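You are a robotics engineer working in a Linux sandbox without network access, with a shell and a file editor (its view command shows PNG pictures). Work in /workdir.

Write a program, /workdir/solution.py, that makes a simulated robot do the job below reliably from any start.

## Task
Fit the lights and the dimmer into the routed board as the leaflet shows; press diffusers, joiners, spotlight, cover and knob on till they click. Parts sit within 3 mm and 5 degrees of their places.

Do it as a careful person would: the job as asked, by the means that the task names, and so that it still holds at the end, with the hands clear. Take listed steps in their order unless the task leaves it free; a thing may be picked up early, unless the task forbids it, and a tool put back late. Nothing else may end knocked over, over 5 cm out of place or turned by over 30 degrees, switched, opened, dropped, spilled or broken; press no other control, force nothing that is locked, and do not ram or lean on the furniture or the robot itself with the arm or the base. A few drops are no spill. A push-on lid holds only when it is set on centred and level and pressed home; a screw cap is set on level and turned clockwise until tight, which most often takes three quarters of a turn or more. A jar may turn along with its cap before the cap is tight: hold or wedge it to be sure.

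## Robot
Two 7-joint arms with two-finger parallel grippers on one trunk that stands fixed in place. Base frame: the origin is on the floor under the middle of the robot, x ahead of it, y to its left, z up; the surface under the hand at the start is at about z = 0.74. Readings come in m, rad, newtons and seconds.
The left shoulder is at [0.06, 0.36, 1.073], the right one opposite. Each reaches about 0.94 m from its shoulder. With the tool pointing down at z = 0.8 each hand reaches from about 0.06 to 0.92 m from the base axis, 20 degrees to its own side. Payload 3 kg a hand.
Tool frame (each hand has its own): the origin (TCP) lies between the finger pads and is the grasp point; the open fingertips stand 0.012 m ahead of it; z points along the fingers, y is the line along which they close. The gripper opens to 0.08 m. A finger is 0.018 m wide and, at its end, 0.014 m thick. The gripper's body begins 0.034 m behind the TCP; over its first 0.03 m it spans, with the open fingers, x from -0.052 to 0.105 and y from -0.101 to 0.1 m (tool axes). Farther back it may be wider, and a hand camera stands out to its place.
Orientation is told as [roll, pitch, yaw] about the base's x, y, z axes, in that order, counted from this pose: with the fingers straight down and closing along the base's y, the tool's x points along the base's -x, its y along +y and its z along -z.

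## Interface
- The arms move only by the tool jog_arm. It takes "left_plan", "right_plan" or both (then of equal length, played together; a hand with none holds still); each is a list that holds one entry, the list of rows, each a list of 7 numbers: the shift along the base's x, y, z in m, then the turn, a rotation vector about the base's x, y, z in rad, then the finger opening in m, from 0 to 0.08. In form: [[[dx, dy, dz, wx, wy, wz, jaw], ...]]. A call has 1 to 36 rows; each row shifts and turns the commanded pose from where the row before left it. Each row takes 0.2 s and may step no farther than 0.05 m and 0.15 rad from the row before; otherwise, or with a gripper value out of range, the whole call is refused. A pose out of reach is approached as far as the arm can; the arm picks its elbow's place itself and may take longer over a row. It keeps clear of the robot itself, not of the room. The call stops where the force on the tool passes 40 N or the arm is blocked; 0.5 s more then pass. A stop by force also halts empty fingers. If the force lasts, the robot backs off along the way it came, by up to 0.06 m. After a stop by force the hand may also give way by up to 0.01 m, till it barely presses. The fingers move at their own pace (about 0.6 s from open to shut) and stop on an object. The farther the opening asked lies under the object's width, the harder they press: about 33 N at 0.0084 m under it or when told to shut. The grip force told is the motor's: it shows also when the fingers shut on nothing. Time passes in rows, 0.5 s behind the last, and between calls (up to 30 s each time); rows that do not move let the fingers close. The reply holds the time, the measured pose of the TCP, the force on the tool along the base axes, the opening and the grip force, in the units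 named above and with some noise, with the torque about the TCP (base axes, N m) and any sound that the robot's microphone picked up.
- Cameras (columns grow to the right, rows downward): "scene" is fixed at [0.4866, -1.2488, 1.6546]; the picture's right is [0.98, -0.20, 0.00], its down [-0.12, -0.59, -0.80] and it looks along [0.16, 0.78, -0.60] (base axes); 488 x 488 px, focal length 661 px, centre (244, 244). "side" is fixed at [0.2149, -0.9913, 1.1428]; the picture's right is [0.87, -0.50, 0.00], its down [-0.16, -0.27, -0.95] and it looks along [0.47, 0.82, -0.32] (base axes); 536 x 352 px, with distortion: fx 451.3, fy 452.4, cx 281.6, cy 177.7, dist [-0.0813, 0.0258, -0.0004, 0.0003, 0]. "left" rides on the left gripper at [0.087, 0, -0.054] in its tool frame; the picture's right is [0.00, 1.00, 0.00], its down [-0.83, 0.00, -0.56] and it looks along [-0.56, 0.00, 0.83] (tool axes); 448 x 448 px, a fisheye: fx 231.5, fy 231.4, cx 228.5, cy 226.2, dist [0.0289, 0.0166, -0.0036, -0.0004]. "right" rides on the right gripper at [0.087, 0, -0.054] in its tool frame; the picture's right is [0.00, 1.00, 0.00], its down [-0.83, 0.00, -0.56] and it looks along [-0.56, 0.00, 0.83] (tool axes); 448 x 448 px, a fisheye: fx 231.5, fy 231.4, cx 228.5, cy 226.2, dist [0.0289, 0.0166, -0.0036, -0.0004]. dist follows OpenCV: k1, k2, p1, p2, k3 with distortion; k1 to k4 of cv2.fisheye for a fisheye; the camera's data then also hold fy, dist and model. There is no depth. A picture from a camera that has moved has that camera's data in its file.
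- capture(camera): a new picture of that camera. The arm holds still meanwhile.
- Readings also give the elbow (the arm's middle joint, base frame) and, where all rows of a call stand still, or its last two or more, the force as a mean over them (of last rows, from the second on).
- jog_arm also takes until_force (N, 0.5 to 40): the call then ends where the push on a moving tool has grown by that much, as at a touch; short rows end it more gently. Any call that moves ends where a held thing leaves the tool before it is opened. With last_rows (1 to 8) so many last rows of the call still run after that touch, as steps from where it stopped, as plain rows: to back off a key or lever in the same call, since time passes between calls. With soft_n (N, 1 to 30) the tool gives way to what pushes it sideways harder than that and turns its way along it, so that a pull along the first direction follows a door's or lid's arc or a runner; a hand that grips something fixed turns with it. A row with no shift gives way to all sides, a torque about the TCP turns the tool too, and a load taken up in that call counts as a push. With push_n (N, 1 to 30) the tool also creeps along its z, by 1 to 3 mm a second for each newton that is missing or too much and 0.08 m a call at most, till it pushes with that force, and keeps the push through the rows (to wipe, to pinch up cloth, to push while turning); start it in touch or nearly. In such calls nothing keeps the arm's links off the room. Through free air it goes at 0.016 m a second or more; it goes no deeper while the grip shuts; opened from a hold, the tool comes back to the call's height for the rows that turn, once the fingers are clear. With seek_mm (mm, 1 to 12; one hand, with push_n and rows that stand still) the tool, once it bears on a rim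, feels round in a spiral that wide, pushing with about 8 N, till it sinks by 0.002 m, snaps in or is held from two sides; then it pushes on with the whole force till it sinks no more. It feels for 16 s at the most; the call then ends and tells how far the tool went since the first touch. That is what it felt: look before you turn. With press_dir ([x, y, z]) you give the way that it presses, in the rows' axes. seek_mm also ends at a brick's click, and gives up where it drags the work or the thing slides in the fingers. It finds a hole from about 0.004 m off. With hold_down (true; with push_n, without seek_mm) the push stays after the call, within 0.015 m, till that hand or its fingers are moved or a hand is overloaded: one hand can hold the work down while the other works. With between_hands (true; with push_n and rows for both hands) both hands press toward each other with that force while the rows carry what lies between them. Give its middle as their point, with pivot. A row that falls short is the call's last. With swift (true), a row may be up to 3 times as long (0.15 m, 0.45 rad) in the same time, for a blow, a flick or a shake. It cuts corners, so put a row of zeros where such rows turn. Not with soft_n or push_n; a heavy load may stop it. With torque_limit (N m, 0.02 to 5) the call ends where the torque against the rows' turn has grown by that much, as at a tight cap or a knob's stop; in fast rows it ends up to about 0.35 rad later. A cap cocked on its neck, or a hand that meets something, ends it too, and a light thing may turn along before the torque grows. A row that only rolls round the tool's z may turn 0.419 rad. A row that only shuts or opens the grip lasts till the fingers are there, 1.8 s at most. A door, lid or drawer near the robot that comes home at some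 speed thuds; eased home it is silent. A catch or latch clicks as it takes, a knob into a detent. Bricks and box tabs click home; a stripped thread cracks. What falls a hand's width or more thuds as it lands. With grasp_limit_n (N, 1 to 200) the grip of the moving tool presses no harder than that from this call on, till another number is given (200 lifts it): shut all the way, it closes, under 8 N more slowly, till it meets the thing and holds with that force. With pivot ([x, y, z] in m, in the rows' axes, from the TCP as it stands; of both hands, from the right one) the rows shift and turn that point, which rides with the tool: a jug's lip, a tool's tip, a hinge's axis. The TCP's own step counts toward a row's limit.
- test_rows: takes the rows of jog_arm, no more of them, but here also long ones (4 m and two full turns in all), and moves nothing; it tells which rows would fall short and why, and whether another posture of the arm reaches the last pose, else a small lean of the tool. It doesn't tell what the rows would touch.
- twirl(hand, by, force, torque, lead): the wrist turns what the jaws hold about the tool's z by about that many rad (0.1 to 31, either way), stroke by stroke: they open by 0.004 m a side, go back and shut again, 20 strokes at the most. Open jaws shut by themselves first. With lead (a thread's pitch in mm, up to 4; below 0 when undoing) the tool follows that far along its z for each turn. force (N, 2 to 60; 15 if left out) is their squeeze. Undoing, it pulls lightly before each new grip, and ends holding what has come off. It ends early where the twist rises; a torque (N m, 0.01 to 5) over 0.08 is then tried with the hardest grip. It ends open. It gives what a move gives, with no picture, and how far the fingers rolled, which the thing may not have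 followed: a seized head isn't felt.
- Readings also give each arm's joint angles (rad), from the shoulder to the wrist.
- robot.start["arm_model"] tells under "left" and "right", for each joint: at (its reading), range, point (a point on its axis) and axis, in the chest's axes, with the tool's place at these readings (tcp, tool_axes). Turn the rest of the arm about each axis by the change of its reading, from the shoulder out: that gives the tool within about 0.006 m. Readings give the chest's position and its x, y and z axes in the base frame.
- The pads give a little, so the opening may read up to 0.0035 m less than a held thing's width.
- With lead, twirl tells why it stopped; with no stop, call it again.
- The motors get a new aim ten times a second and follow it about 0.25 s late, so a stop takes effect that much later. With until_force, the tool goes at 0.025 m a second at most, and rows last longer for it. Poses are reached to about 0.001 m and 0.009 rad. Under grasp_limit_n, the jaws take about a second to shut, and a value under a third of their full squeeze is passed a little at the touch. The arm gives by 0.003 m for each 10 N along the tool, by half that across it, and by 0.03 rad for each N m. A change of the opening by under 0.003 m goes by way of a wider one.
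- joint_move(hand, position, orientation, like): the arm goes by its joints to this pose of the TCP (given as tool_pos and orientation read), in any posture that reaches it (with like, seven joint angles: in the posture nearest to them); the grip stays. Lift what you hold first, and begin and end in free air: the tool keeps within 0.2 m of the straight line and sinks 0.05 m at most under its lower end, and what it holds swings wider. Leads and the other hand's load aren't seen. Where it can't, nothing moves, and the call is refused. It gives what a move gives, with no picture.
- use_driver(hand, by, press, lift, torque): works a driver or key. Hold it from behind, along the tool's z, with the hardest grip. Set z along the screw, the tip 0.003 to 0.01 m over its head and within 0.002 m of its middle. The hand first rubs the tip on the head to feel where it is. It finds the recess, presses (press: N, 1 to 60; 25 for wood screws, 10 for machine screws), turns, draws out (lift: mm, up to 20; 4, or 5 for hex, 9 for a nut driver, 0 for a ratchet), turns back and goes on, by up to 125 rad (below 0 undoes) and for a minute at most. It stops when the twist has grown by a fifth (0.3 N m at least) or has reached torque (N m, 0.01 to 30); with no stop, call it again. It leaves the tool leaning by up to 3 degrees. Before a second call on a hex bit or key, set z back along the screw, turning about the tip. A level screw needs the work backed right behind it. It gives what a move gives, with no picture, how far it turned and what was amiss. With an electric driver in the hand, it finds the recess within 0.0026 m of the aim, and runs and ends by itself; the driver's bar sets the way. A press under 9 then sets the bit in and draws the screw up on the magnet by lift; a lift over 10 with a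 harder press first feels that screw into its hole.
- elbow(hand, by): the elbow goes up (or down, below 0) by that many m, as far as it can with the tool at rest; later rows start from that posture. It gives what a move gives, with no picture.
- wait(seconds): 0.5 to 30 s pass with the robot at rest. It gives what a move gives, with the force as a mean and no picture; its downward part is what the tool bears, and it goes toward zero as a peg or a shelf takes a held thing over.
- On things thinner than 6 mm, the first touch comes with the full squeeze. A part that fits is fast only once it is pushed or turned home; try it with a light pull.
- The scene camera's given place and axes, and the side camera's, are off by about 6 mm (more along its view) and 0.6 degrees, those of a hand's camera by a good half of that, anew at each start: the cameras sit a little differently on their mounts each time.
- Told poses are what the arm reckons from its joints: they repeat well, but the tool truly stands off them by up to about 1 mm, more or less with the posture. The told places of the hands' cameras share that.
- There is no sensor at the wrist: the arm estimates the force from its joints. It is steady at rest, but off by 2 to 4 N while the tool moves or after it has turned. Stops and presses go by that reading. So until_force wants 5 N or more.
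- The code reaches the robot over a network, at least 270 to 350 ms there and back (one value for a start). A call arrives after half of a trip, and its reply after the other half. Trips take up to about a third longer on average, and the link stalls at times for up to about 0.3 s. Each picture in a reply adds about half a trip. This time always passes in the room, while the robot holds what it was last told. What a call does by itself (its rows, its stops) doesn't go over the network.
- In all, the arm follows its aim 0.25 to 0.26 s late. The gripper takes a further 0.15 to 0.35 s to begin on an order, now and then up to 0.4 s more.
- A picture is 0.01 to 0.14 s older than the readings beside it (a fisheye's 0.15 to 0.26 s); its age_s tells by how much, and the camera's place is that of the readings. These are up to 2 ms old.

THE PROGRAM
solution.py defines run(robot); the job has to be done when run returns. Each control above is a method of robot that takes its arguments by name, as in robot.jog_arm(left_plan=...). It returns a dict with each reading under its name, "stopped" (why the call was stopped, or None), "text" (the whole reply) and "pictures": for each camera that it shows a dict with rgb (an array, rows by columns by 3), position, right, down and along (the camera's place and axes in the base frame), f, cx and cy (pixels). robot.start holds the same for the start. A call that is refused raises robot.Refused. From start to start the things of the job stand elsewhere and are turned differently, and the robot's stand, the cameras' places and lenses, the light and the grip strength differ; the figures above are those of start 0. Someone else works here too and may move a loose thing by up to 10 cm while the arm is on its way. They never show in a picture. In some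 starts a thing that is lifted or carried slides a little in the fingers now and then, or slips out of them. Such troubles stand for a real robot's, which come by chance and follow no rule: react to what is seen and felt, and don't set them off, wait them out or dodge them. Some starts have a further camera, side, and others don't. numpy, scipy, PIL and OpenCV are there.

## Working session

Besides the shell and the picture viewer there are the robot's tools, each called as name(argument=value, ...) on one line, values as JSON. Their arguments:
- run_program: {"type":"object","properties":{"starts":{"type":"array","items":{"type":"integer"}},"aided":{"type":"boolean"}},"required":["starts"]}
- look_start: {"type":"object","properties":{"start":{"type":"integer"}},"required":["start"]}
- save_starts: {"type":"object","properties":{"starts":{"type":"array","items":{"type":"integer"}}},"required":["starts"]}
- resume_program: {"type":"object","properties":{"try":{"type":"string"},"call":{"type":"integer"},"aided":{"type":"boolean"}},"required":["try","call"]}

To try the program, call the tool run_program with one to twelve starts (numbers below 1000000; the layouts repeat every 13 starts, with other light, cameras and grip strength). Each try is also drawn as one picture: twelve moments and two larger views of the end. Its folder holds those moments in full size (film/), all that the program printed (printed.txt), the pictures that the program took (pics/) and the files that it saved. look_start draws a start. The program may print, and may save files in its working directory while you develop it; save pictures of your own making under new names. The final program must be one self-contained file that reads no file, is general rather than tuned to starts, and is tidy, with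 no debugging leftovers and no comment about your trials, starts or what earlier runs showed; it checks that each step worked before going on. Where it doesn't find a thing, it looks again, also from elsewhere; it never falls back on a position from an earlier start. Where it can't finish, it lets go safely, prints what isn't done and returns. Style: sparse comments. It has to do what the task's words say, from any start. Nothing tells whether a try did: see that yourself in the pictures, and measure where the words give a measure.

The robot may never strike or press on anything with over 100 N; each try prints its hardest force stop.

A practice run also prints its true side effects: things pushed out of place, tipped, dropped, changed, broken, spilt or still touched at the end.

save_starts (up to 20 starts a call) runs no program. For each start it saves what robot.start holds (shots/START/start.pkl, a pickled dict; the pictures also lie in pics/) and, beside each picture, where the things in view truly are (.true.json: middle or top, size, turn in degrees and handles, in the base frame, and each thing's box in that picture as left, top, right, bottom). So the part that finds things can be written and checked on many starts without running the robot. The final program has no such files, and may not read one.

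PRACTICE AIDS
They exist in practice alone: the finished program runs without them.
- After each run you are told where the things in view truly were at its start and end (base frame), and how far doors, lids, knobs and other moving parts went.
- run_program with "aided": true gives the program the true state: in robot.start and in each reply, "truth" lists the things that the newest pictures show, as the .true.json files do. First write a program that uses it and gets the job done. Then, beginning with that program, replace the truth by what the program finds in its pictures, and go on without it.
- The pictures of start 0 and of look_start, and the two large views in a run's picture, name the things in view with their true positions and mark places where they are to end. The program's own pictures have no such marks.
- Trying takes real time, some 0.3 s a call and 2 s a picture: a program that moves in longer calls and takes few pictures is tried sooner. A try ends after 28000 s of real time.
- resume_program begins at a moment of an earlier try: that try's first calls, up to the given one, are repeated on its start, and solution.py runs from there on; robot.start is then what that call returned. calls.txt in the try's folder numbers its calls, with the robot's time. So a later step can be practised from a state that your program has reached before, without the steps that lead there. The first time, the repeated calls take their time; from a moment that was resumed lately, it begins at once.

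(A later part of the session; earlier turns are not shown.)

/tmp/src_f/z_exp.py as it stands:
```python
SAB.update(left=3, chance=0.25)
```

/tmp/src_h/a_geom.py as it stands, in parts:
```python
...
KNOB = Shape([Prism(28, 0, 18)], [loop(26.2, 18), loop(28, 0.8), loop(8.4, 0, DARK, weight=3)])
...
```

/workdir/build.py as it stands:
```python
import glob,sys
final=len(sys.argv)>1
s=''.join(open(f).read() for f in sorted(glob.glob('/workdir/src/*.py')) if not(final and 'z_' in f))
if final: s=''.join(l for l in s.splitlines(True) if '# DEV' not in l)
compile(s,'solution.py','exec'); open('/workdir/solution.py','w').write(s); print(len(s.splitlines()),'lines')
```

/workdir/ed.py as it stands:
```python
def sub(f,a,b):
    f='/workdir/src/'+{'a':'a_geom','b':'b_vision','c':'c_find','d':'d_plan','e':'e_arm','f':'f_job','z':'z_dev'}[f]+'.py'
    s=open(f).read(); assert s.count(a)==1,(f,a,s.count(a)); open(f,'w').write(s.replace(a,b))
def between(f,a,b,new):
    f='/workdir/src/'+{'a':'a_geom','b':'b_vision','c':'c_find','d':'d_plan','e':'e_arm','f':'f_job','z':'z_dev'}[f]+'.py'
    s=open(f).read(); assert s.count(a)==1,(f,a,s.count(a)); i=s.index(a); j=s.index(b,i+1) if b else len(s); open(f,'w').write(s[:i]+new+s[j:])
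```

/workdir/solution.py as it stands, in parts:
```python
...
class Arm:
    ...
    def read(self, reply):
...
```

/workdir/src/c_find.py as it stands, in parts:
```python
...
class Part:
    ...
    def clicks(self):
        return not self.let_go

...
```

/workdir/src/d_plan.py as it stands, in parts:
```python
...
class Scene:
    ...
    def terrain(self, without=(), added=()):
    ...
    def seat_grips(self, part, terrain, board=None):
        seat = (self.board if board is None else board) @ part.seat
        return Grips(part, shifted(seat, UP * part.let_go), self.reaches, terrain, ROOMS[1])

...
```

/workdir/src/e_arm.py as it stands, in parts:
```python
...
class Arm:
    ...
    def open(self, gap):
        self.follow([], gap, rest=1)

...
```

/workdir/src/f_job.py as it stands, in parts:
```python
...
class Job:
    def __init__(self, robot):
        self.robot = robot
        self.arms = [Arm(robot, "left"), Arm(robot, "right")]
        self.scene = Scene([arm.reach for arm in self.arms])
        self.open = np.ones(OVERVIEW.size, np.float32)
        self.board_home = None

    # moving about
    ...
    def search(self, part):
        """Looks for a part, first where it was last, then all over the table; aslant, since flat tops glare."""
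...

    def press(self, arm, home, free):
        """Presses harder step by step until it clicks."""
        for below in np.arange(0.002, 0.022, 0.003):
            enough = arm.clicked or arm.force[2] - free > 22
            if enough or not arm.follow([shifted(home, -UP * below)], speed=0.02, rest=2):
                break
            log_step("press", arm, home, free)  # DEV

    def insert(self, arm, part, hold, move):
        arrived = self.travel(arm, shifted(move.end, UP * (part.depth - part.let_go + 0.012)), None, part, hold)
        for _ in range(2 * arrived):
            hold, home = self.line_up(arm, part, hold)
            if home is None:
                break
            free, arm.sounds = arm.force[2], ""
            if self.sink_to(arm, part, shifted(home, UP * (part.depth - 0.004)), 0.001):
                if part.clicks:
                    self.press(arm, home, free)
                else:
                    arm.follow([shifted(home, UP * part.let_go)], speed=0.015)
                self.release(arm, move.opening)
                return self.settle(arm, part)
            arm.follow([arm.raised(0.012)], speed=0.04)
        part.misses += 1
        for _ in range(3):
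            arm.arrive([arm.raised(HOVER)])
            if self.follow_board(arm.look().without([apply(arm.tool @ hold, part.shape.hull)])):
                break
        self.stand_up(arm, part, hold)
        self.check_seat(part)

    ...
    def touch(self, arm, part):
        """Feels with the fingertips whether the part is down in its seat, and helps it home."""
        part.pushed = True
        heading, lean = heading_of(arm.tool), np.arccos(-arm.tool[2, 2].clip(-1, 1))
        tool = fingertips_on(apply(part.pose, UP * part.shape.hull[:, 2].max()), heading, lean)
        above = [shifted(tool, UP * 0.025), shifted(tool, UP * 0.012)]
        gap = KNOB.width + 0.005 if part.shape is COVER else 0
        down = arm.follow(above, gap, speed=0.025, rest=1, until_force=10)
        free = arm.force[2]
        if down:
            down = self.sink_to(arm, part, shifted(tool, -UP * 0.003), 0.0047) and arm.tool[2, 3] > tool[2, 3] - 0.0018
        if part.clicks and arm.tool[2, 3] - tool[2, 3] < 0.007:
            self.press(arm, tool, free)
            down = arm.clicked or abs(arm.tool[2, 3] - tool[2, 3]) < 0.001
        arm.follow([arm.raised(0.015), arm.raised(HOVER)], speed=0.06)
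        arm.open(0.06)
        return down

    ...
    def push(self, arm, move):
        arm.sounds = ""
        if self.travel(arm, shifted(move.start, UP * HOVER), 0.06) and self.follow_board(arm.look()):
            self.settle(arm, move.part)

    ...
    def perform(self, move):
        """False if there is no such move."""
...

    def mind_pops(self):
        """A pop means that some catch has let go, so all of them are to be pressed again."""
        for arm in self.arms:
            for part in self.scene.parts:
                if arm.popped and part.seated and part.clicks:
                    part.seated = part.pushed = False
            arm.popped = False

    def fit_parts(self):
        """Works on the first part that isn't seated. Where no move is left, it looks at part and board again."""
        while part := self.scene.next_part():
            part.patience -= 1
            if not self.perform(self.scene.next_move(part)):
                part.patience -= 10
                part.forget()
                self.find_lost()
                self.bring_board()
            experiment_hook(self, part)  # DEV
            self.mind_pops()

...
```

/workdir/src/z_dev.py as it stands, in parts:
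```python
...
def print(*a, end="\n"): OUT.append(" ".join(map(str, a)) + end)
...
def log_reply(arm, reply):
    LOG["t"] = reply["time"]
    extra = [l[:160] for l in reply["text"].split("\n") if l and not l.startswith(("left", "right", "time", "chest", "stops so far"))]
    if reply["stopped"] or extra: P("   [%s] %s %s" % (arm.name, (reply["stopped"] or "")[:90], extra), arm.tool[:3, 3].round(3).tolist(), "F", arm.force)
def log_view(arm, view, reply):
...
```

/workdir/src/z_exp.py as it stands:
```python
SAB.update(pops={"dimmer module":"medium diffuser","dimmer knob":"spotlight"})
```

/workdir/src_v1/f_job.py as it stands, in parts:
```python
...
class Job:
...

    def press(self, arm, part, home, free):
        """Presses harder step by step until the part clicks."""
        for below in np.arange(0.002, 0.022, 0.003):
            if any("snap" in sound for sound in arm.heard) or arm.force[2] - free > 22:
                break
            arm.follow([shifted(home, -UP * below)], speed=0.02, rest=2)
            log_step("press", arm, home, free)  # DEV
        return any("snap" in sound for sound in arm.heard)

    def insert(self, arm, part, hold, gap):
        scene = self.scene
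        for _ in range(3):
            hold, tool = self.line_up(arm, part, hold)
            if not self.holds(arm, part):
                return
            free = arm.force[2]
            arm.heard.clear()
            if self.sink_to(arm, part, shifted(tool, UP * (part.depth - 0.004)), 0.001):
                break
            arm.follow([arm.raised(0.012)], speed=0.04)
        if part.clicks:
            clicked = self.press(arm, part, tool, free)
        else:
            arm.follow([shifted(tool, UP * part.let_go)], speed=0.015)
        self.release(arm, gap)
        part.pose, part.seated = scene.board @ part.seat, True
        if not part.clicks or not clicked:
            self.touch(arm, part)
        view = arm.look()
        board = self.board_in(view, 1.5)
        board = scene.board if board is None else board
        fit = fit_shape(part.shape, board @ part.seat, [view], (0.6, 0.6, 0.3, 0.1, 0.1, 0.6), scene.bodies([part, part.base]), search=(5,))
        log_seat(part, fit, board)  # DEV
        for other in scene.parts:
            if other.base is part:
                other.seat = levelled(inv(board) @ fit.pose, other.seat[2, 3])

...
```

```bash
cd /workdir && sed -n '256,268p;316,345p;396,412p;463,478p' runs/036_start89/log.txt | cut -c1-150; echo; grep -n "TUG\|pop\|victim" runs/036_start88/log.txt | cut -c1-120 | head -8; grep -n -B7 "pop" runs/036_start88/log.txt | sed -n '1,42p' | cut -c1-150
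```

```text
 784.2     sink 0.0012 off [ 0.3  0.1 -0.5 -0.3  0.  -0. ] Fz 0.9 [ 1.1 -0.6  0.4] gap 0.0270
 786.1    [right]  ['heard: snap'] [0.594, 0.09, 0.797] F [-0.3 -0.8  4.1]
 786.1     press off [-0.1 -0.7  0.8 -0.3  0.1 -0. ] Fz 4.6 [-0.3 -0.8  4.1] gap 0.0270
 789.2 TUG spotlight
 803.3   v81 board board q 0.97 seen 0.14 at [0.6461, -0.0358, 0.7403] yaw -91.0 truth d [-0.9  0.2  0.3] tilt 0/0
 810.4     tug off [ 1.2 -0.4 -0.2  0.1  0.3 -0. ] Fz -3.7 [-0.8 -0.4 -3.7] gap 0.0527
 811.8     tug off [ 1.2 -0.4 -0.2  0.1  0.3 -0. ] Fz -7.0 [-1.7 -0.1 -7. ] gap 0.0527
 813.3     tug off [ 1.2 -0.4  0.4  0.1  0.3 -0. ] Fz -8.8 [-1.7  0.  -8.8] gap 0.0527
 814.7     tug off [ 1.1 -0.3  1.1  0.1  0.3 -0. ] Fz -8.9 [-2.2 -0.1 -8.9] gap 0.0527
 816.1     tug off [ 0.9 -0.   2.9  0.1  0.3 -0. ] Fz -13.0 [ -2.2  -0.2 -13. ] gap 0.0527
 817.5     tug off [ 1.1 -0.2  3.3  0.1  0.3 -0. ] Fz -13.0 [ -2.8  -0.1 -13. ] gap 0.0527
 819.7    [left]  ['heard: pop'] [0.618, -0.035, 0.786] F [ 1.9 -0.3  0.6]
 819.7     tug off [1.4 0.  7.4 0.1 0.1 0. ] Fz 0.6 [ 1.9 -0.3  0.6] gap 0.0527
 975.0     press off [ 0.1 -0.1  0.9  0.3 -0.7  0.2] Fz 19.4 [-7.1  4.5 19.8] gap 0.0000
 976.4     press off [ 0.1 -0.2  0.7  0.4 -0.9  0.3] Fz 25.2 [-9.1  6.2 25.6] gap 0.0000
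 980.1 == push spotlight L c0.0 lean 10 (0.617 -0.035 h-31)>- strain 0.00 0.00
 983.2   v89 board board q 0.97 seen 0.14 at [0.6469, -0.0359, 0.7405] yaw -91.0 truth d [-1.1  0.1  0.5] tilt 0/0
 988.0     sink 0.0012 off [ 2.2 -0.1  7.   0.2 -0.2 -0.4] Fz 11.4 [ 2.5  0.1 12.1] gap 0.0000
 992.7     sink 0.0022 off [ 1.4 -0.1  4.6  0.3 -0.3 -0.4] Fz 8.8 [1.9 1.  9.5] gap 0.0000
 994.2     press off [ 1.4 -0.1  1.6  0.3 -0.3 -0.4] Fz 6.7 [2.4 0.7 7.4] gap 0.0000
 995.7    [left]  ['heard: snap'] [0.623, -0.039, 0.79] F [ 0.4  1.7 10.9]
 995.7     press off [ 0.9 -0.2  1.1  0.3 -0.3 -0.4] Fz 10.2 [ 0.4  1.7 10.9] gap 0.0000
 999.1 == push dimmer cover L c0.0 lean 10 (0.593 0.090 h-1)>- strain 0.00 0.00
1002.2   v90 board board q 0.96 seen 0.10 at [0.6472, -0.0359, 0.74] yaw -91.1 truth d [-0.8  0.1 -0. ] tilt 0/0
1007.0     sink 0.0012 off [ 0.4 -0.3  3.1  0.1 -0.1 -0. ] Fz 6.1 [-0.4  0.6  6.4] gap 0.0324
1008.5     press off [ 0.4 -0.4  0.1  0.1 -0.1 -0. ] Fz 5.8 [-0.2  0.5  6.1] gap 0.0324
1010.0     press off [ 0.5 -0.4  0.1 -0.  -0.3 -0. ] Fz 10.4 [-0.3  1.2 10.7] gap 0.0324
1011.4     press off [ 0.6 -0.4  0.  -0.  -0.3 -0.1] Fz 17.0 [-1.7  2.7 17.3] gap 0.0324
1012.9     press off [ 0.8 -0.5 -0.1 -0.  -0.3 -0.1] Fz 24.0 [-3.8  3.9 24.3] gap 0.0324
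1016.4 == push dimmer knob L c0.0 lean 10 (0.593 0.091 h-31)>- strain 0.00 0.00
1019.1   v91 board board q 0.93 seen 0.14 at [0.6471, -0.036, 0.7402] yaw -91.1 truth d [-0.9 -0.   0.2] tilt 0/0
1024.0     sink 0.0012 off [-0.1  0.2  2.9  0.   0.  -0. ] Fz 4.5 [-0.7 -0.3  4.9] gap 0.0000
1025.4     press off [-0.   0.3 -0.1  0.  -0.1 -0. ] Fz 4.3 [-0.6 -0.3  4.7] gap 0.0000
1026.9     press off [ 0.4  0.3 -0.2  0.  -0.1 -0. ] Fz 9.5 [-1.6  0.9  9.9] gap 0.0000
1028.3     press off [ 0.5  0.2 -0.2  0.  -0.1 -0. ] Fz 15.5 [-2.3  1.1 15.9] gap 0.0000
1029.7    [left]  ['heard: pop'] [0.599, 0.087, 0.811] F [-3.9  2.4 22.5]
1029.7     press off [ 0.5  0.2 -0.3  0.1 -0.1  0. ] Fz 22.1 [-3.9  2.4 22.5] gap 0.0000
1033.5 == push long diffuser R c0.0 lean 10 (0.717 -0.038 h-91)>- strain 0.00 0.00
1046.9   v92 board board q 0.98 seen 0.11 at [0.6473, -0.036, 0.7403] yaw -90.9 truth d [-0.7 -0.   0.3] tilt 0/0
1052.0     sink 0.0012 off [-0.3  0.7  3.3  0.   0.1 -0. ] Fz 5.9 [-1.4 -0.7  5.2] gap 0.0000
1053.4     press off [-0.2  0.6  0.3  0.1  0.1  0. ] Fz 3.9 [0.9 1.3 3.2] gap 0.0000
1054.8     press off [-0.2  0.7  0.2  0.1  0.2  0. ] Fz 9.0 [-1.  -0.4  8.3] gap 0.0000
1056.3     press off [-0.2  1.   0.2  0.1  0.3  0. ] Fz 15.2 [-3.8 -2.3 14.5] gap 0.0000
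1202.6      blob joiner [0.54, -0.228] sup 0.45 ev 4 False
1202.6      blob joiner [0.54, -0.35] sup 0.42 ev 3 False
1202.6      blob joiner [0.54, -0.324] sup 0.42 ev 4 False
1202.6      blob joiner [0.602, 0.024] sup 0.52 ev 7 False
1228.2   v100 lying joiner sup 0.61 ev 73 at [0.576, -0.16, 0.765] levels [0.754, 0.764, 0.781, 0.754] truth d [-0.   0.2  0.3] tilt 0/0
1228.2 == fit joiner L c2.1 lean 10 (0.576 -0.160 h-15)>(0.576 -0.160 h-16) strain 0.00 0.00
1238.5   v104 confirm spotlight q 0.62 seen 1.00 at [0.618, -0.0342, 0.7541] yaw -91.0 truth d [-1.   1.8 -0.9] tilt 2/0
1238.5   v104 confirm joiner q 0.68 seen 0.82 at [0.5756, -0.1598, 0.7543] yaw -0.0 truth d [-0.4  0.2  0.3] tilt 0/0
1243.8   v105 gripped joiner q 0.75 seen 0.50 at [0.5751, -0.1599, 0.7544] yaw -0.0 truth d [-0.9  0.1  0.4] tilt 0/0
1246.6    [left]  ['heard: pop'] [0.576, -0.16, 0.8] F [ 1.6  1.5 -0.5]
1246.6   v106 hand same 0.52 [ 0.4 -0.  -0.2 -0.   0.   0. ] slid 0.52 [ 0.4 -0.1 -0.3 -0.  -0.3  0. ] truth d [-0.3 -0.2  1.1] tilt 2/0
1246.6   v106 board board q 0.91 seen 0.11 at [0.6478, -0.0372, 0.7401] yaw -90.8 truth d [-0.2 -0.2  0.1] tilt 0/0
1248.4     over off [ 0.3 -0.6 17.8 -0.2  0.1  0. ] Fz 0.0 [-2.3 -0.9 -1. ] gap 0.0286
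1249.6     over off [-0.1  0.6 15.   0.3 -0.1 -0. ] Fz 0.0 [ 0.9 -1.5  0. ] gap 0.0286
1250.9     over off [-0.6 -0.3 12.3 -0.2  0.1  0. ] Fz 0.0 [-0.2  0.5 -0.1] gap 0.0286
1252.7     sink 0.0012 off [ 0.1  0.3  0.3  0.3 -0.1  0. ] Fz -0.5 [-0.7  1.2 -0.6] gap 0.0286
1254.5    [left]  ['heard: snap'] [0.576, -0.161, 0.779] F [-1.8  2.6  6.8]
1418.3     press off [-0.1 -0.1  0.5  0.1 -0.  -0.1] Fz 6.2 [-1.4  4.1  6.3] gap 0.0000
1419.8     press off [-0.1 -0.1  0.5  0.1 -0.  -0.1] Fz 10.1 [-2.5  5.4 10.2] gap 0.0000
1421.2     press off [-0.6  0.   0.2 -0.  -0.  -0.1] Fz 14.9 [-4.2  7.5 15. ] gap 0.0000
1422.7     press off [-0.6 -0.1  0.2 -0.  -0.  -0.1] Fz 21.6 [-4.8  8.5 21.7] gap 0.0000
1424.2     press off [-0.6 -0.1  0.1 -0.  -0.  -0.1] Fz 27.4 [-6.6 10.2 27.5] gap 0.0000
1427.9 == push dimmer cover L c0.0 lean 10 (0.593 0.089 h-1)>- strain 0.00 0.00
1431.0   v114 board board q 0.93 seen 0.10 at [0.6482, -0.0375, 0.74] yaw -90.8 truth d [-0.8 -0.5 -0. ] tilt 0/0
1436.1    [left]  ['heard: snap'] [0.601, 0.088, 0.792] F [-3.3  1.   8.2]
1436.1     sink 0.0012 off [ 0.3 -0.4  3.  -0.1  0.4  0.1] Fz 6.4 [-3.3  1.   8.2] gap 0.0327
1439.5 == push dimmer knob L c0.0 lean 10 (0.594 0.089 h-31)>- strain 0.00 0.00
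1442.2   v115 board board q 0.92 seen 0.14 at [0.6487, -0.0371, 0.7401] yaw -90.8 truth d [-0.3 -0.1  0.1] tilt 0/0
1447.3     sink 0.0012 off [0.3 0.6 2.8 0.2 0.1 0.1] Fz 7.0 [-0.9  2.1  5.2] gap 0.0000
1448.7     press off [ 0.3  0.6 -0.2  0.2  0.1  0.1] Fz 4.9 [-0.7  2.1  3.1] gap 0.0000
1450.2     press off [ 0.3  0.6 -0.3  0.2  0.1  0.1] Fz 11.5 [-2.1  3.4  9.7] gap 0.0000
1451.6    [left]  ['heard: pop'] [0.6, 0.086, 0.811] F [-3.5  4.9 16.9]
1451.6     press off [ 0.4  0.6 -0.4  0.2  0.1  0.1] Fz 18.7 [-3.5  4.9 16.9] gap 0.0000

189: 613.6 TUG medium diffuser
203: 643.2   victim [([0.737, -0.059, 0.773], 0)]
272: 854.4    [left]  ['heard: pop'] [0.668, -0.061, 0.8] F [ 0.  -1.4 -0.4]
347:1080.7    [right]  ['heard: pop'] [0.668, -0.061, 0.801] F [-0.3 -1.3  0.4]
433:1328.4 TUG spotlight
441:1359.9    [left]  ['heard: pop'] [0.706, 0.064, 0.788] F [ 5.   0.4 -1.2]
443:1363.8   victim [([0.706, 0.063, 0.774], 4)]
511:1574.5    [right]  ['heard: pop'] [0.669, -0.063, 0.8] F [ 1.2 -0.2  0.2]
265- 812.6      blob joiner [0.55, 0.04] sup 0.39 ev 1 False
266- 812.6      blob joiner [0.546, -0.088] sup 0.31 ev -1 False
267- 837.2   v85 lying joiner sup 0.58 ev 66 at [0.668, -0.061, 0.765] levels [0.754, 0.764, 0.781, 0.754] truth d [ 0.2  0.6 -0.1] tilt 0/0
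268- 837.2 == fit joiner L c2.0 lean 10 (0.668 -0.061 h16)>(0.668 -0.061 h16) strain 0.00 0.00
269- 846.2   v89 confirm spotlight q 0.70 seen 1.00 at [0.7047, 0.0652, 0.7536] yaw -88.6 truth d [ 0.7  1.2 -0.4] tilt 0/0
270- 846.2   v89 confirm joiner q 0.66 seen 0.80 at [0.6681, -0.0615, 0.7539] yaw -88.5 truth d [ 0.   0.5 -0.1] tilt 0/0
271- 851.6   v90 gripped joiner q 0.68 seen 0.52 at [0.6677, -0.0617, 0.754] yaw -88.5 truth d [-0.3  0.4  0. ] tilt 0/0
272: 854.4    [left]  ['heard: pop'] [0.668, -0.061, 0.8] F [ 0.  -1.4 -0.4]
--
340-1031.0      blob joiner [0.55, 0.04] sup 0.42 ev 2 False
341-1031.0      blob joiner [0.546, -0.088] sup 0.34 ev -0 False
342-1056.2   v100 lying joiner sup 0.57 ev 62 at [0.668, -0.061, 0.765] levels [0.754, 0.764, 0.781, 0.754] truth d [ 1.2 -0.2 -0.3] tilt 0/0
343-1056.2 == fit joiner R c2.1 lean 20 (0.668 -0.061 h-164)>(0.668 -0.061 h-164) strain 0.00 0.00
344-1072.3   v104 confirm spotlight q 0.44 seen 0.40 at [0.7103, 0.0632, 0.754] yaw -88.8 truth d [ 5.3 -0.8 -0. ] tilt 0/0
345-1072.3   v104 confirm joiner q 0.51 seen 0.82 at [0.6681, -0.0613, 0.7537] yaw -88.7 truth d [ 1.1 -0.3 -0.3] tilt 0/0
346-1077.9   v105 gripped joiner q 0.59 seen 0.49 at [0.6679, -0.0609, 0.7537] yaw -88.7 truth d [ 0.9  0.2 -0.3] tilt 0/0
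347:1080.7    [right]  ['heard: pop'] [0.668, -0.061, 0.801] F [-0.3 -1.3  0.4]
--
434-1343.6   v120 board board q 0.95 seen 0.15 at [0.735, 0.0646, 0.7398] yaw -88.8 truth d [-0.  -0.4 -0.2] tilt 0/0
435-1351.1     tug off [ 0.3  0.2  0.8  0.1 -0.1 -0.1] Fz -3.7 [ 2.4 -0.7 -3.7] gap 0.0528
436-1352.6     tug off [ 0.3  0.2  0.8  0.1 -0.1 -0.1] Fz -7.3 [ 1.4 -0.7 -7.3] gap 0.0528
437-1354.0     tug off [ 0.2  0.   1.3  0.1 -0.  -0.1] Fz -9.2 [ 1.  -0.3 -9.2] gap 0.0528
438-1355.5     tug off [ 0.6  0.1  2.  -0.  -0.1 -0.1] Fz -9.3 [ 0.4  0.4 -9.3] gap 0.0528
439-1357.0     tug off [ 0.4 -0.   3.  -0.  -0.1 -0.1] Fz -10.0 [  0.9   0.2 -10. ] gap 0.0528
440-1358.5     tug off [ 0.7  0.   7.5  0.1 -0.1 -0.1] Fz -1.6 [-1.4  3.1 -1.6] gap 0.0528
441:1359.9    [left]  ['heard: pop'] [0.706, 0.064, 0.788] F [ 5.   0.4 -1.2]
--
504-1530.5      blob joiner [0.688, 0.098] sup 0.46 ev 6 False
505-1530.5      blob joiner [0.686, 0.126] sup 0.46 ev 5 False
506-1552.9   v130 lying joiner sup 0.62 ev 77 at [0.668, -0.062, 0.765] levels [0.754, 0.764, 0.781, 0.754] truth d [ 0.4 -0.2  0. ] tilt 0/0
507-1552.9 == fit joiner R c2.4 lean 10 (0.668 -0.062 h16)>(0.669 -0.062 h16) strain 0.00 0.00
508-1565.9   v134 confirm spotlight q 0.58 seen 0.85 at [0.7065, 0.0707, 0.7542] yaw -88.7 truth d [ 0.5  6.7 -8.8] tilt 4/0
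509-1565.9   v134 confirm joiner q 0.66 seen 0.84 at [0.6681, -0.0625, 0.7541] yaw -88.6 truth d [ 0.1 -0.5  0.1] tilt 0/0
510-1571.6   v135 gripped joiner q 0.68 seen 0.53 at [0.6681, -0.0626, 0.7541] yaw -88.6 truth d [-0.9 -0.6  0.1] tilt 0/0
511:1574.5    [right]  ['heard: pop'] [0.669, -0.063, 0.8] F [ 1.2 -0.2  0.2]
--
593-1815.1     press off [ 0.5  0.3  0.3 -0.  -0.2 -0.3] Fz 23.2 [-9.7  2.6 25. ] gap 0.0330
594-1818.6 == push dimmer knob L c0.0 lean 10 (0.677 0.188 h-14)>- strain 0.00 0.00
595-1821.0   v147 board board q 0.85 seen 0.13 at [0.7368, 0.0639, 0.7397] yaw -88.7 truth d [ 0.8 -0.1 -0.3] tilt 0/0
596-1826.1     sink 0.0012 off [ 0.2  0.5  3.1 -0.1 -0.1  0.1] Fz 6.3 [-1.8  2.6  6.9] gap 0.0000
597-1827.5     press off [ 0.3  0.4  0.1 -0.1 -0.1  0.1] Fz 6.5 [-1.5  2.4  7.1] gap 0.0000
598-1829.0     press off [ 0.2  0.4 -0.  -0.2 -0.2  0. ] Fz 10.2 [-0.6  1.8 10.8] gap 0.0000
```

```bash
cd /workdir && python - <<'E'
import glob,re,collections
before=collections.defaultdict(list); at=collections.defaultdict(list); none=collections.Counter()
for f in sorted(glob.glob('/workdir/runs/0[123]*/log.txt')):
    if '/036' in f: continue
    part=None; prev=0; snapped=False; pend=False
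    for l in open(f):
        m=re.search(r'== (fit|push) (.*?) [LR] c',l)
        if '==' in l: part=m and m[2].split()[-1]; prev=0; pend=False
        if 'snap' in l: pend=True
        m=re.search(r'(press|sink \S+) off .*Fz (\S+)',l)
        if m and part:
            if pend: before[part].append(prev); at[part].append(float(m[2])); pend=False
            prev=float(m[2]) if m[1]=='press' else 0
for k in at: print(k,len(at[k]),'before',sorted(before[k])[-8:],'at',sorted(at[k])[:3],sorted(at[k])[-6:])
E
cat runs/036_start89/calls.txt | tail -3; du -sh runs/036*
```

```text
diffuser 97 before [0, 0, 0, 0, 0, 0, 0, 0] at [-2.4, -0.3, 0.3] [6.8, 7.0, 7.1, 7.2, 7.2, 8.1]
joiner 96 before [0, 0, 0, 0, 0, 19.6, 24.3, 26.7] at [1.1, 2.3, 2.5] [9.8, 9.8, 9.9, 10.3, 10.9, 21.4]
spotlight 32 before [12.5, 12.9, 13.3, 13.7, 13.8, 14.1, 14.1, 14.4] at [8.8, 8.9, 9.6] [12.3, 12.5, 12.9, 13.0, 13.4, 13.9]
cover 32 before [0, 0, 0, 0, 0, 0, 0, 6.1] at [2.2, 2.7, 2.7] [7.1, 7.1, 7.2, 7.3, 7.6, 11.5]
knob 32 before [0, 0, 0, 0, 0, 0, 3.7, 5.3] at [1.7, 3.0, 3.1] [6.2, 6.3, 6.4, 6.5, 7.8, 8.9]
3203 7012.4 s capture
3204 7014.6 s jog_arm
3205 7020.9 s jog_arm
209M	runs/036_start88
215M	runs/036_start89
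```

```bash
cd /workdir && rm -rf runs/036_start8*/pics && python - <<'E'
from ed import *
between('f','    def mind_pops(self):','    def fit_parts','''    def mind_pops(self):
        """A pop means that some catch has let go, so all that have clicked are pressed once more."""
        scene = self.scene
        if any(arm.popped for arm in self.arms) and self.pops < 3:
            self.pops += 1
            for part in scene.parts:
                if part.seated and part.clicks:
                    self.perform(scene.push(part, scene.seat_grips(part, scene.terrain([part]))))
            for arm in self.arms:
                arm.popped = False

''')
sub('f','''        self.board_home = None
''','''        self.board_home, self.pops = None, 0
''')
sub('f','''    def press(self, arm, home, free):
        """Presses harder step by step until it clicks."""
''','''    def press(self, arm, part, home, free):
        """Presses harder step by step until it clicks. A hard push on the knob would unclip the cover."""
''')
sub('f','arm.force[2] - free > 22','arm.force[2] - free > (8 if part.shape is KNOB else 22)')
sub('f','self.press(arm, home, free)','self.press(arm, part, home, free)')
sub('f','self.press(arm, tool, free)','self.press(arm, part, tool, free)')
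sub('f','abs(arm.tool[2, 3] - tool[2, 3]) < 0.001','abs(arm.tool[2, 3] - tool[2, 3]) < (0.003 if part.seated else 0.001)')
sub('z','''    LOG["t"] = reply["time"]
''','''    LOG["t"] = reply["time"]
    if LOG["t"] > SAB.get("limit", 2600): raise SystemError("time limit")
''')
E
echo 'SAB.update(pops={"dimmer knob":"spotlight"}, limit=1700)' > src/z_exp.py; python build.py; sed -n '/    def sink_to/,/    def drag/p' src/f_job.py
```

```text
2275 lines
    def sink_to(self, arm, part, goal, slack):
        """Bears down lightly toward the goal, and feels round if the tool stays above it."""
        free = arm.force[2]  # DEV
        arm.nudge(goal, speed=0.015, rest=2)
        for radius in (0.0012, 0.0022, None):
            log_step("sink %s" % radius, arm, goal, free)  # DEV
            if arm.tool[2, 3] - goal[2, 3] < slack or arm.clicked:
                return True
            if radius:
                arm.wiggle(radius, 0.3 * radius / part.shape.length * (not part.shape.round))
        return False

    def press(self, arm, part, home, free):
        """Presses harder step by step until it clicks. A hard push on the knob would unclip the cover."""
        for below in np.arange(0.002, 0.022, 0.003):
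            enough = arm.clicked or arm.force[2] - free > (8 if part.shape is KNOB else 22)
            if enough or not arm.follow([shifted(home, -UP * below)], speed=0.02, rest=2):
                break
            log_step("press", arm, home, free)  # DEV

    def insert(self, arm, part, hold, move):
        arrived = self.travel(arm, shifted(move.end, UP * (part.depth - part.let_go + 0.012)), None, part, hold)
        for _ in range(2 * arrived):
            hold, home = self.line_up(arm, part, hold)
            if home is None:
                break
            free, arm.sounds = arm.force[2], ""
            if self.sink_to(arm, part, shifted(home, UP * (part.depth - 0.004)), 0.001):
                if part.clicks:
                    self.press(arm, part, home, free)
                else:
                    arm.follow([shifted(home, UP * part.let_go)], speed=0.015)
                self.release(arm, move.opening)
                return self.settle(arm, part)
            arm.follow([arm.raised(0.012)], speed=0.04)
        part.misses += 1
        for _ in range(3):
            arm.arrive([arm.raised(HOVER)])
            if self.follow_board(arm.look().without([apply(arm.tool @ hold, part.shape.hull)])):
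                break
        self.stand_up(arm, part, hold)
        self.check_seat(part)

    def settle(self, arm, part):
        """Makes sure of a part that has been let go at its seat."""
        part.pose = self.scene.board @ part.seat
        part.seated = arm.clicked or self.touch(arm, part)
        if not part.seated:
            part.forget()
            self.check_seat(part)
        elif not part.clicks:
            self.measure_seat(part, arm.look())

    def check_seat(self, part):
        """After a miss: where the part is, and whether the one that it goes on is still in its place."""
        self.find_lost()
        if part.base and part.base.seated:
            fit = self.measure_seat(part.base, self.look_at(part.base.centre, 0.17))
            if fit.seen > 0.6 and fit.support < 0.3:
                part.base.forget()

    def touch(self, arm, part):
        """Feels with the fingertips whether the part is down in its seat, and helps it home."""
        part.pushed = True
        heading, lean = heading_of(arm.tool), np.arccos(-arm.tool[2, 2].clip(-1, 1))
        tool = fingertips_on(apply(part.pose, UP * part.shape.hull[:, 2].max()), heading, lean)
        above = [shifted(tool, UP * 0.025), shifted(tool, UP * 0.012)]
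        gap = KNOB.width + 0.005 if part.shape is COVER else 0
        down = arm.follow(above, gap, speed=0.025, rest=1, until_force=10)
        free = arm.force[2]
        if down:
            down = self.sink_to(arm, part, shifted(tool, -UP * 0.003), 0.0047) and arm.tool[2, 3] > tool[2, 3] - 0.0018
        if part.clicks and arm.tool[2, 3] - tool[2, 3] < 0.007:
            self.press(arm, part, tool, free)
            down = arm.clicked or abs(arm.tool[2, 3] - tool[2, 3]) < (0.003 if part.seated else 0.001)
        arm.follow([arm.raised(0.015), arm.raised(HOVER)], speed=0.06)
        arm.open(0.06)
        return down

    def measure_seat(self, base, view):
        """Moves the seats of the parts that go on a fitted one to where it lies in its pocket."""
        board = self.board_in(view)
        if board is None:
            return Fit(base.pose)
        fit = fit_shape(base.shape, board @ base.seat, [view.without(self.scene.bodies([base]))],
                        (0.6, 0.6, 0.3, 0.1, 0.1, 0.6), search=(5,))
        log_seat(base, fit, board)  # DEV
        for part in self.scene.parts:
            if part.base is base and fit.support > 0.5:
                part.seat = levelled(inv(board) @ fit.pose, part.seat[2, 3])
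        return fit

    def push(self, arm, move):
        arm.sounds = ""
        if self.travel(arm, shifted(move.start, UP * HOVER), 0.06) and self.follow_board(arm.look()):
            self.settle(arm, move.part)

    def drag(self, arm, move):
```

run_program(starts=[90,101], aided=true)

```text
start 90: the program ran to its end; ended at 1067 s after 462 calls; force stops 0; side effects: none; picture: runs/037_start90/film.png
truly, at the start (base frame, m): routed board middle [0.793, 0.068, 0.752], turned -94.0 degrees; long light bar middle [0.772, 0.285, 0.748], turned 4.0 degrees; medium light bar middle [0.862, 0.39, 0.748], turned -175.0 degrees; short light bar middle [0.632, 0.27, 0.748], turned 101.0 degrees; dimmer module middle [0.784, -0.277, 0.759], turned -2.0 degrees; long diffuser middle [0.683, 0.342, 0.748], turned -5.0 degrees; medium diffuser middle [0.724, 0.419, 0.748], turned -33.0 degrees; short diffuser middle [0.633, 0.448, 0.748], turned 72.0 degrees; round joiner middle [0.763, -0.354, 0.751], turned -128.0 degrees; round joiner middle [0.621, -0.429, 0.751], turned -49.0 degrees; round joiner middle [0.75, -0.192, 0.751], turned -109.0 degrees; round spotlight middle [0.595, -0.308, 0.751], turned 2.0 degrees; dimmer cover middle [0.6, -0.147, 0.747], turned 68.0 degrees; dimmer knob middle [0.629, -0.241, 0.749], turned 175.0 degrees
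truly, at the end (base frame, m): routed board middle [0.79, 0.066, 0.752], turned -93.0 degrees; long light bar middle [0.86, 0.062, 0.762], turned -93.0 degrees; medium light bar middle [0.782, -0.059, 0.762], turned 177.0 degrees; short light bar middle [0.815, 0.189, 0.762], turned 177.0 degrees; dimmer module middle [0.742, 0.194, 0.773], turned -3.0 degrees; long diffuser middle [0.86, 0.062, 0.773], turned -93.0 degrees; medium diffuser middle [0.782, -0.059, 0.773], turned -4.0 degrees; short diffuser middle [0.815, 0.189, 0.773], turned -3.0 degrees; round joiner middle [0.867, 0.187, 0.765], turned -72.0 degrees; round joiner middle [0.852, -0.063, 0.765], turned -22.0 degrees; round joiner middle [0.713, -0.055, 0.765], turned -98.0 degrees; round spotlight middle [0.76, 0.068, 0.765], turned 71.0 degrees; dimmer cover middle [0.742, 0.194, 0.772], turned 87.0 degrees; dimmer knob middle [0.742, 0.194, 0.789], turned -157.0 degrees; black plug middle [0.658, -0.545, 0.747], turned 90.0 degrees; yellow plug middle [0.704, -0.555, 0.747], turned 90.0 degrees
all parts fitted

start 101: the program ran to its end; ended at 887 s after 399 calls; force stops 0; side effects: none; picture: runs/037_start101/film.png
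truly, at the start (base frame, m): routed board middle [0.759, 0.063, 0.752], turned -89.0 degrees; long light bar middle [0.593, 0.211, 0.748], turned 76.0 degrees; medium light bar middle [0.877, 0.403, 0.748], turned -92.0 degrees; short light bar middle [0.778, 0.29, 0.748], turned -156.0 degrees; dimmer module middle [0.661, -0.193, 0.759], turned 75.0 degrees; long diffuser middle [0.689, 0.359, 0.748], turned -1.0 degrees; medium diffuser middle [0.628, 0.45, 0.748], turned 47.0 degrees; short diffuser middle [0.758, 0.421, 0.748], turned -103.0 degrees; round joiner middle [0.831, -0.195, 0.751], turned -131.0 degrees; round joiner middle [0.604, -0.018, 0.751], turned -170.0 degrees; round joiner middle [0.598, -0.28, 0.751], turned -26.0 degrees; round spotlight middle [0.929, -0.241, 0.751], turned 147.0 degrees; dimmer cover middle [0.602, -0.122, 0.747], turned 92.0 degrees; dimmer knob middle [0.715, -0.347, 0.749], turned 66.0 degrees
truly, at the end (base frame, m): routed board middle [0.755, 0.064, 0.752], turned -88.0 degrees; long light bar middle [0.825, 0.066, 0.762], turned 92.0 degrees; medium light bar middle [0.759, -0.061, 0.762], turned -178.0 degrees; short light bar middle [0.769, 0.189, 0.762], turned -178.0 degrees; dimmer module middle [0.695, 0.187, 0.773], turned 92.0 degrees; long diffuser middle [0.825, 0.066, 0.773], turned 92.0 degrees; medium diffuser middle [0.759, -0.061, 0.773], turned 2.0 degrees; short diffuser middle [0.769, 0.189, 0.773], turned -178.0 degrees; round joiner middle [0.689, -0.063, 0.765], turned -114.0 degrees; round joiner middle [0.821, 0.191, 0.765], turned -123.0 degrees; round joiner middle [0.829, -0.058, 0.765], turned -9.0 degrees; round spotlight middle [0.725, 0.063, 0.766], turned 134.0 degrees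; dimmer cover middle [0.695, 0.187, 0.772], turned 92.0 degrees; dimmer knob middle [0.695, 0.187, 0.789], turned 113.0 degrees; black plug middle [0.658, -0.545, 0.747], turned 90.0 degrees; yellow plug middle [0.704, -0.555, 0.747], turned 90.0 degrees
all parts fitted
```

```bash
cd /workdir; for f in runs/037*/log.txt; do echo $f; n=$(grep -n TUG $f | head -1 | cut -d: -f1); head -$n $f | grep -c snap; tail -n +$n $f | grep "==\|heard\|victim\|fitted\|Error" | cut -c1-110; done
```

```text
runs/037_start101/log.txt
9
 642.5    [left]  ['heard: pop'] [0.706, 0.064, 0.787] F [ 2.2 -1.8 -1. ]
 646.4   victim [([0.705, 0.064, 0.774], 2)]
 646.4 == push long diffuser L c0.3 lean 30 (0.804 0.067 h-88)>- strain 0.38 0.00
 673.1 == push medium diffuser L c0.0 lean 20 (0.738 -0.059 h2)>- strain 0.00 0.00
 700.0 == push short diffuser L c0.0 lean 10 (0.749 0.190 h2)>- strain 0.00 0.00
 720.0 == push joiner L c0.5 lean 10 (0.804 0.196 h47)>- strain 0.00 0.00
 739.2 == push joiner R c0.8 lean 20 (0.811 -0.060 h-43)>- strain 0.76 0.00
 767.9 == push joiner L c0.0 lean 10 (0.669 -0.062 h-13)>- strain 0.00 0.00
 806.4 == push spotlight L c0.0 lean 10 (0.705 0.064 h-28)>- strain 0.00 0.00
 821.8    [left]  ['heard: snap'] [0.712, 0.061, 0.79] F [-1.6  0.4  9.7]
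 825.4 == push dimmer cover L c0.0 lean 10 (0.676 0.188 h2)>- strain 0.00 0.00
 842.9 == push dimmer knob L c0.0 lean 10 (0.676 0.188 h-13)>- strain 0.00 0.00
all parts fitted
runs/037_start90/log.txt
9
 672.3    [left]  ['heard: pop'] [0.634, 0.07, 0.787] F [-2.5  1.  -1.7]
 675.5   victim [([0.634, 0.07, 0.774], 3)]
 675.5 == push long diffuser L c0.0 lean 10 (0.732 0.065 h87)>- strain 0.00 0.00
 697.0 == push medium diffuser L c0.0 lean 10 (0.656 -0.056 h-3)>- strain 0.00 0.00
 717.9 == push short diffuser L c0.0 lean 10 (0.687 0.193 h-3)>- strain 0.00 0.00
 738.6 == push joiner L c0.5 lean 10 (0.743 0.193 h42)>- strain 0.00 0.00
 758.8 == push joiner R c0.5 lean 10 (0.729 -0.064 h-48)>- strain 0.00 0.00
 787.3 == push joiner L c0.0 lean 10 (0.586 -0.053 h-18)>- strain 0.00 0.00
 815.3 == push spotlight L c0.0 lean 10 (0.633 0.070 h-18)>- strain 0.00 0.00
 876.3 == push dimmer cover L c0.0 lean 10 (0.613 0.197 h177)>- strain 0.00 0.00
 903.4 == push dimmer knob L c0.0 lean 10 (0.614 0.197 h12)>- strain 0.00 0.00
 921.1 == stand up spotlight L c2.1 lean 0 (0.635 0.070 h161)>- strain 0.00 0.00
 978.8 == fit spotlight L c2.0 lean 20 (0.658 0.305 h90)>(0.633 0.071 h72) strain 0.00 0.00
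1029.3    [left]  ['heard: snap'] [0.633, 0.071, 0.78] F [-4.   0.7 13. ]
all parts fitted
```

```bash
cd /workdir && rm -f src/z_exp.py && python build.py final && cp solution.py /tmp/final_038.py && rm -rf /tmp/src_i && cp -r src /tmp/src_i && awk 'length>120' solution.py; grep -n "DEV\|log_\|experiment\|sabot" solution.py; python - <<'E'
import ast,builtins
s=open('/workdir/solution.py').read(); t=ast.parse(s)
defs=set(); uses=set()
for n in ast.walk(t):
    if isinstance(n,(ast.FunctionDef,ast.ClassDef)): defs.add(n.name)
    elif isinstance(n,ast.Name): (defs if isinstance(n.ctx,ast.Store) else uses).add(n.id)
    elif isinstance(n,ast.Attribute): (defs if isinstance(n.ctx,ast.Store) else uses).add(n.attr)
    elif isinstance(n,ast.arg): defs.add(n.arg)
    elif isinstance(n,ast.alias): defs.add(n.asname or n.name.split('.')[0])
print('unused',sorted(defs-uses))
names={n.id for n in ast.walk(t) if isinstance(n,ast.Name) and isinstance(n.ctx,ast.Load)}
print('undefined',sorted(names-defs-set(dir(builtins))))
E
sed -n '/# the whole job/,$p' solution.py
```

```text
2160 lines
unused ['_', '__init__', '__post_init__', 'run']
undefined ['error', 'slip']
    # the whole job

    def perform(self, move):
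        """False if there is no such move."""
        if move.possible:
            if move.part:
                move.part.moves += 1
            action = {"drag": self.drag, "push": self.push, "pull": self.pull}.get(move.kind, self.carry)
            action(self.arms[move.arm], move)
            self.find_lost()
        return move.possible

    def mind_pops(self):
        """A pop means that some catch has let go, so all that have clicked are pressed once more."""
        scene = self.scene
        if any(arm.popped for arm in self.arms) and self.pops < 3:
            self.pops += 1
            for part in scene.parts:
                if part.seated and part.clicks:
                    self.perform(scene.push(part, scene.seat_grips(part, scene.terrain([part]))))
            for arm in self.arms:
                arm.popped = False

    def fit_parts(self):
        """Works on the first part that isn't seated. Where no move is left, it looks at part and board again."""
        while part := self.scene.next_part():
            part.patience -= 1
            if not self.perform(self.scene.next_move(part)):
                part.patience -= 10
                part.forget()
                self.find_lost()
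                self.bring_board()
            self.mind_pops()

    def work(self):
        pictures = self.robot.start["pictures"]
        views = [View(pictures[arm.name], arm.mount, arm.tool, arm.gap) for arm in self.arms]
        if self.survey(views) or self.survey([]):
            self.find_lost()
            self.bring_board()
            self.fit_parts()
            self.return_board()

    def leave(self):
        """Puts down what is still held, clears the hands and tells what isn't done."""
        for arm in self.arms:
            with contextlib.suppress(Slipped, self.robot.Refused):
                if arm.held:
                    arm.follow([arm.raised(TABLE + 0.012 - arm.tool[2, 3])], until_force=8)
                    self.release(arm, arm.held + 0.012)
                self.park(arm)
        undone = [part.name for part in self.scene.parts if not part.seated]
        print("not fitted: " + ", ".join(undone) if undone else "all parts fitted")


def run(robot):
    job = Job(robot)
    try:
        job.work()
    except Exception as error:
        print("stopped:", repr(error))
    job.leave()
```

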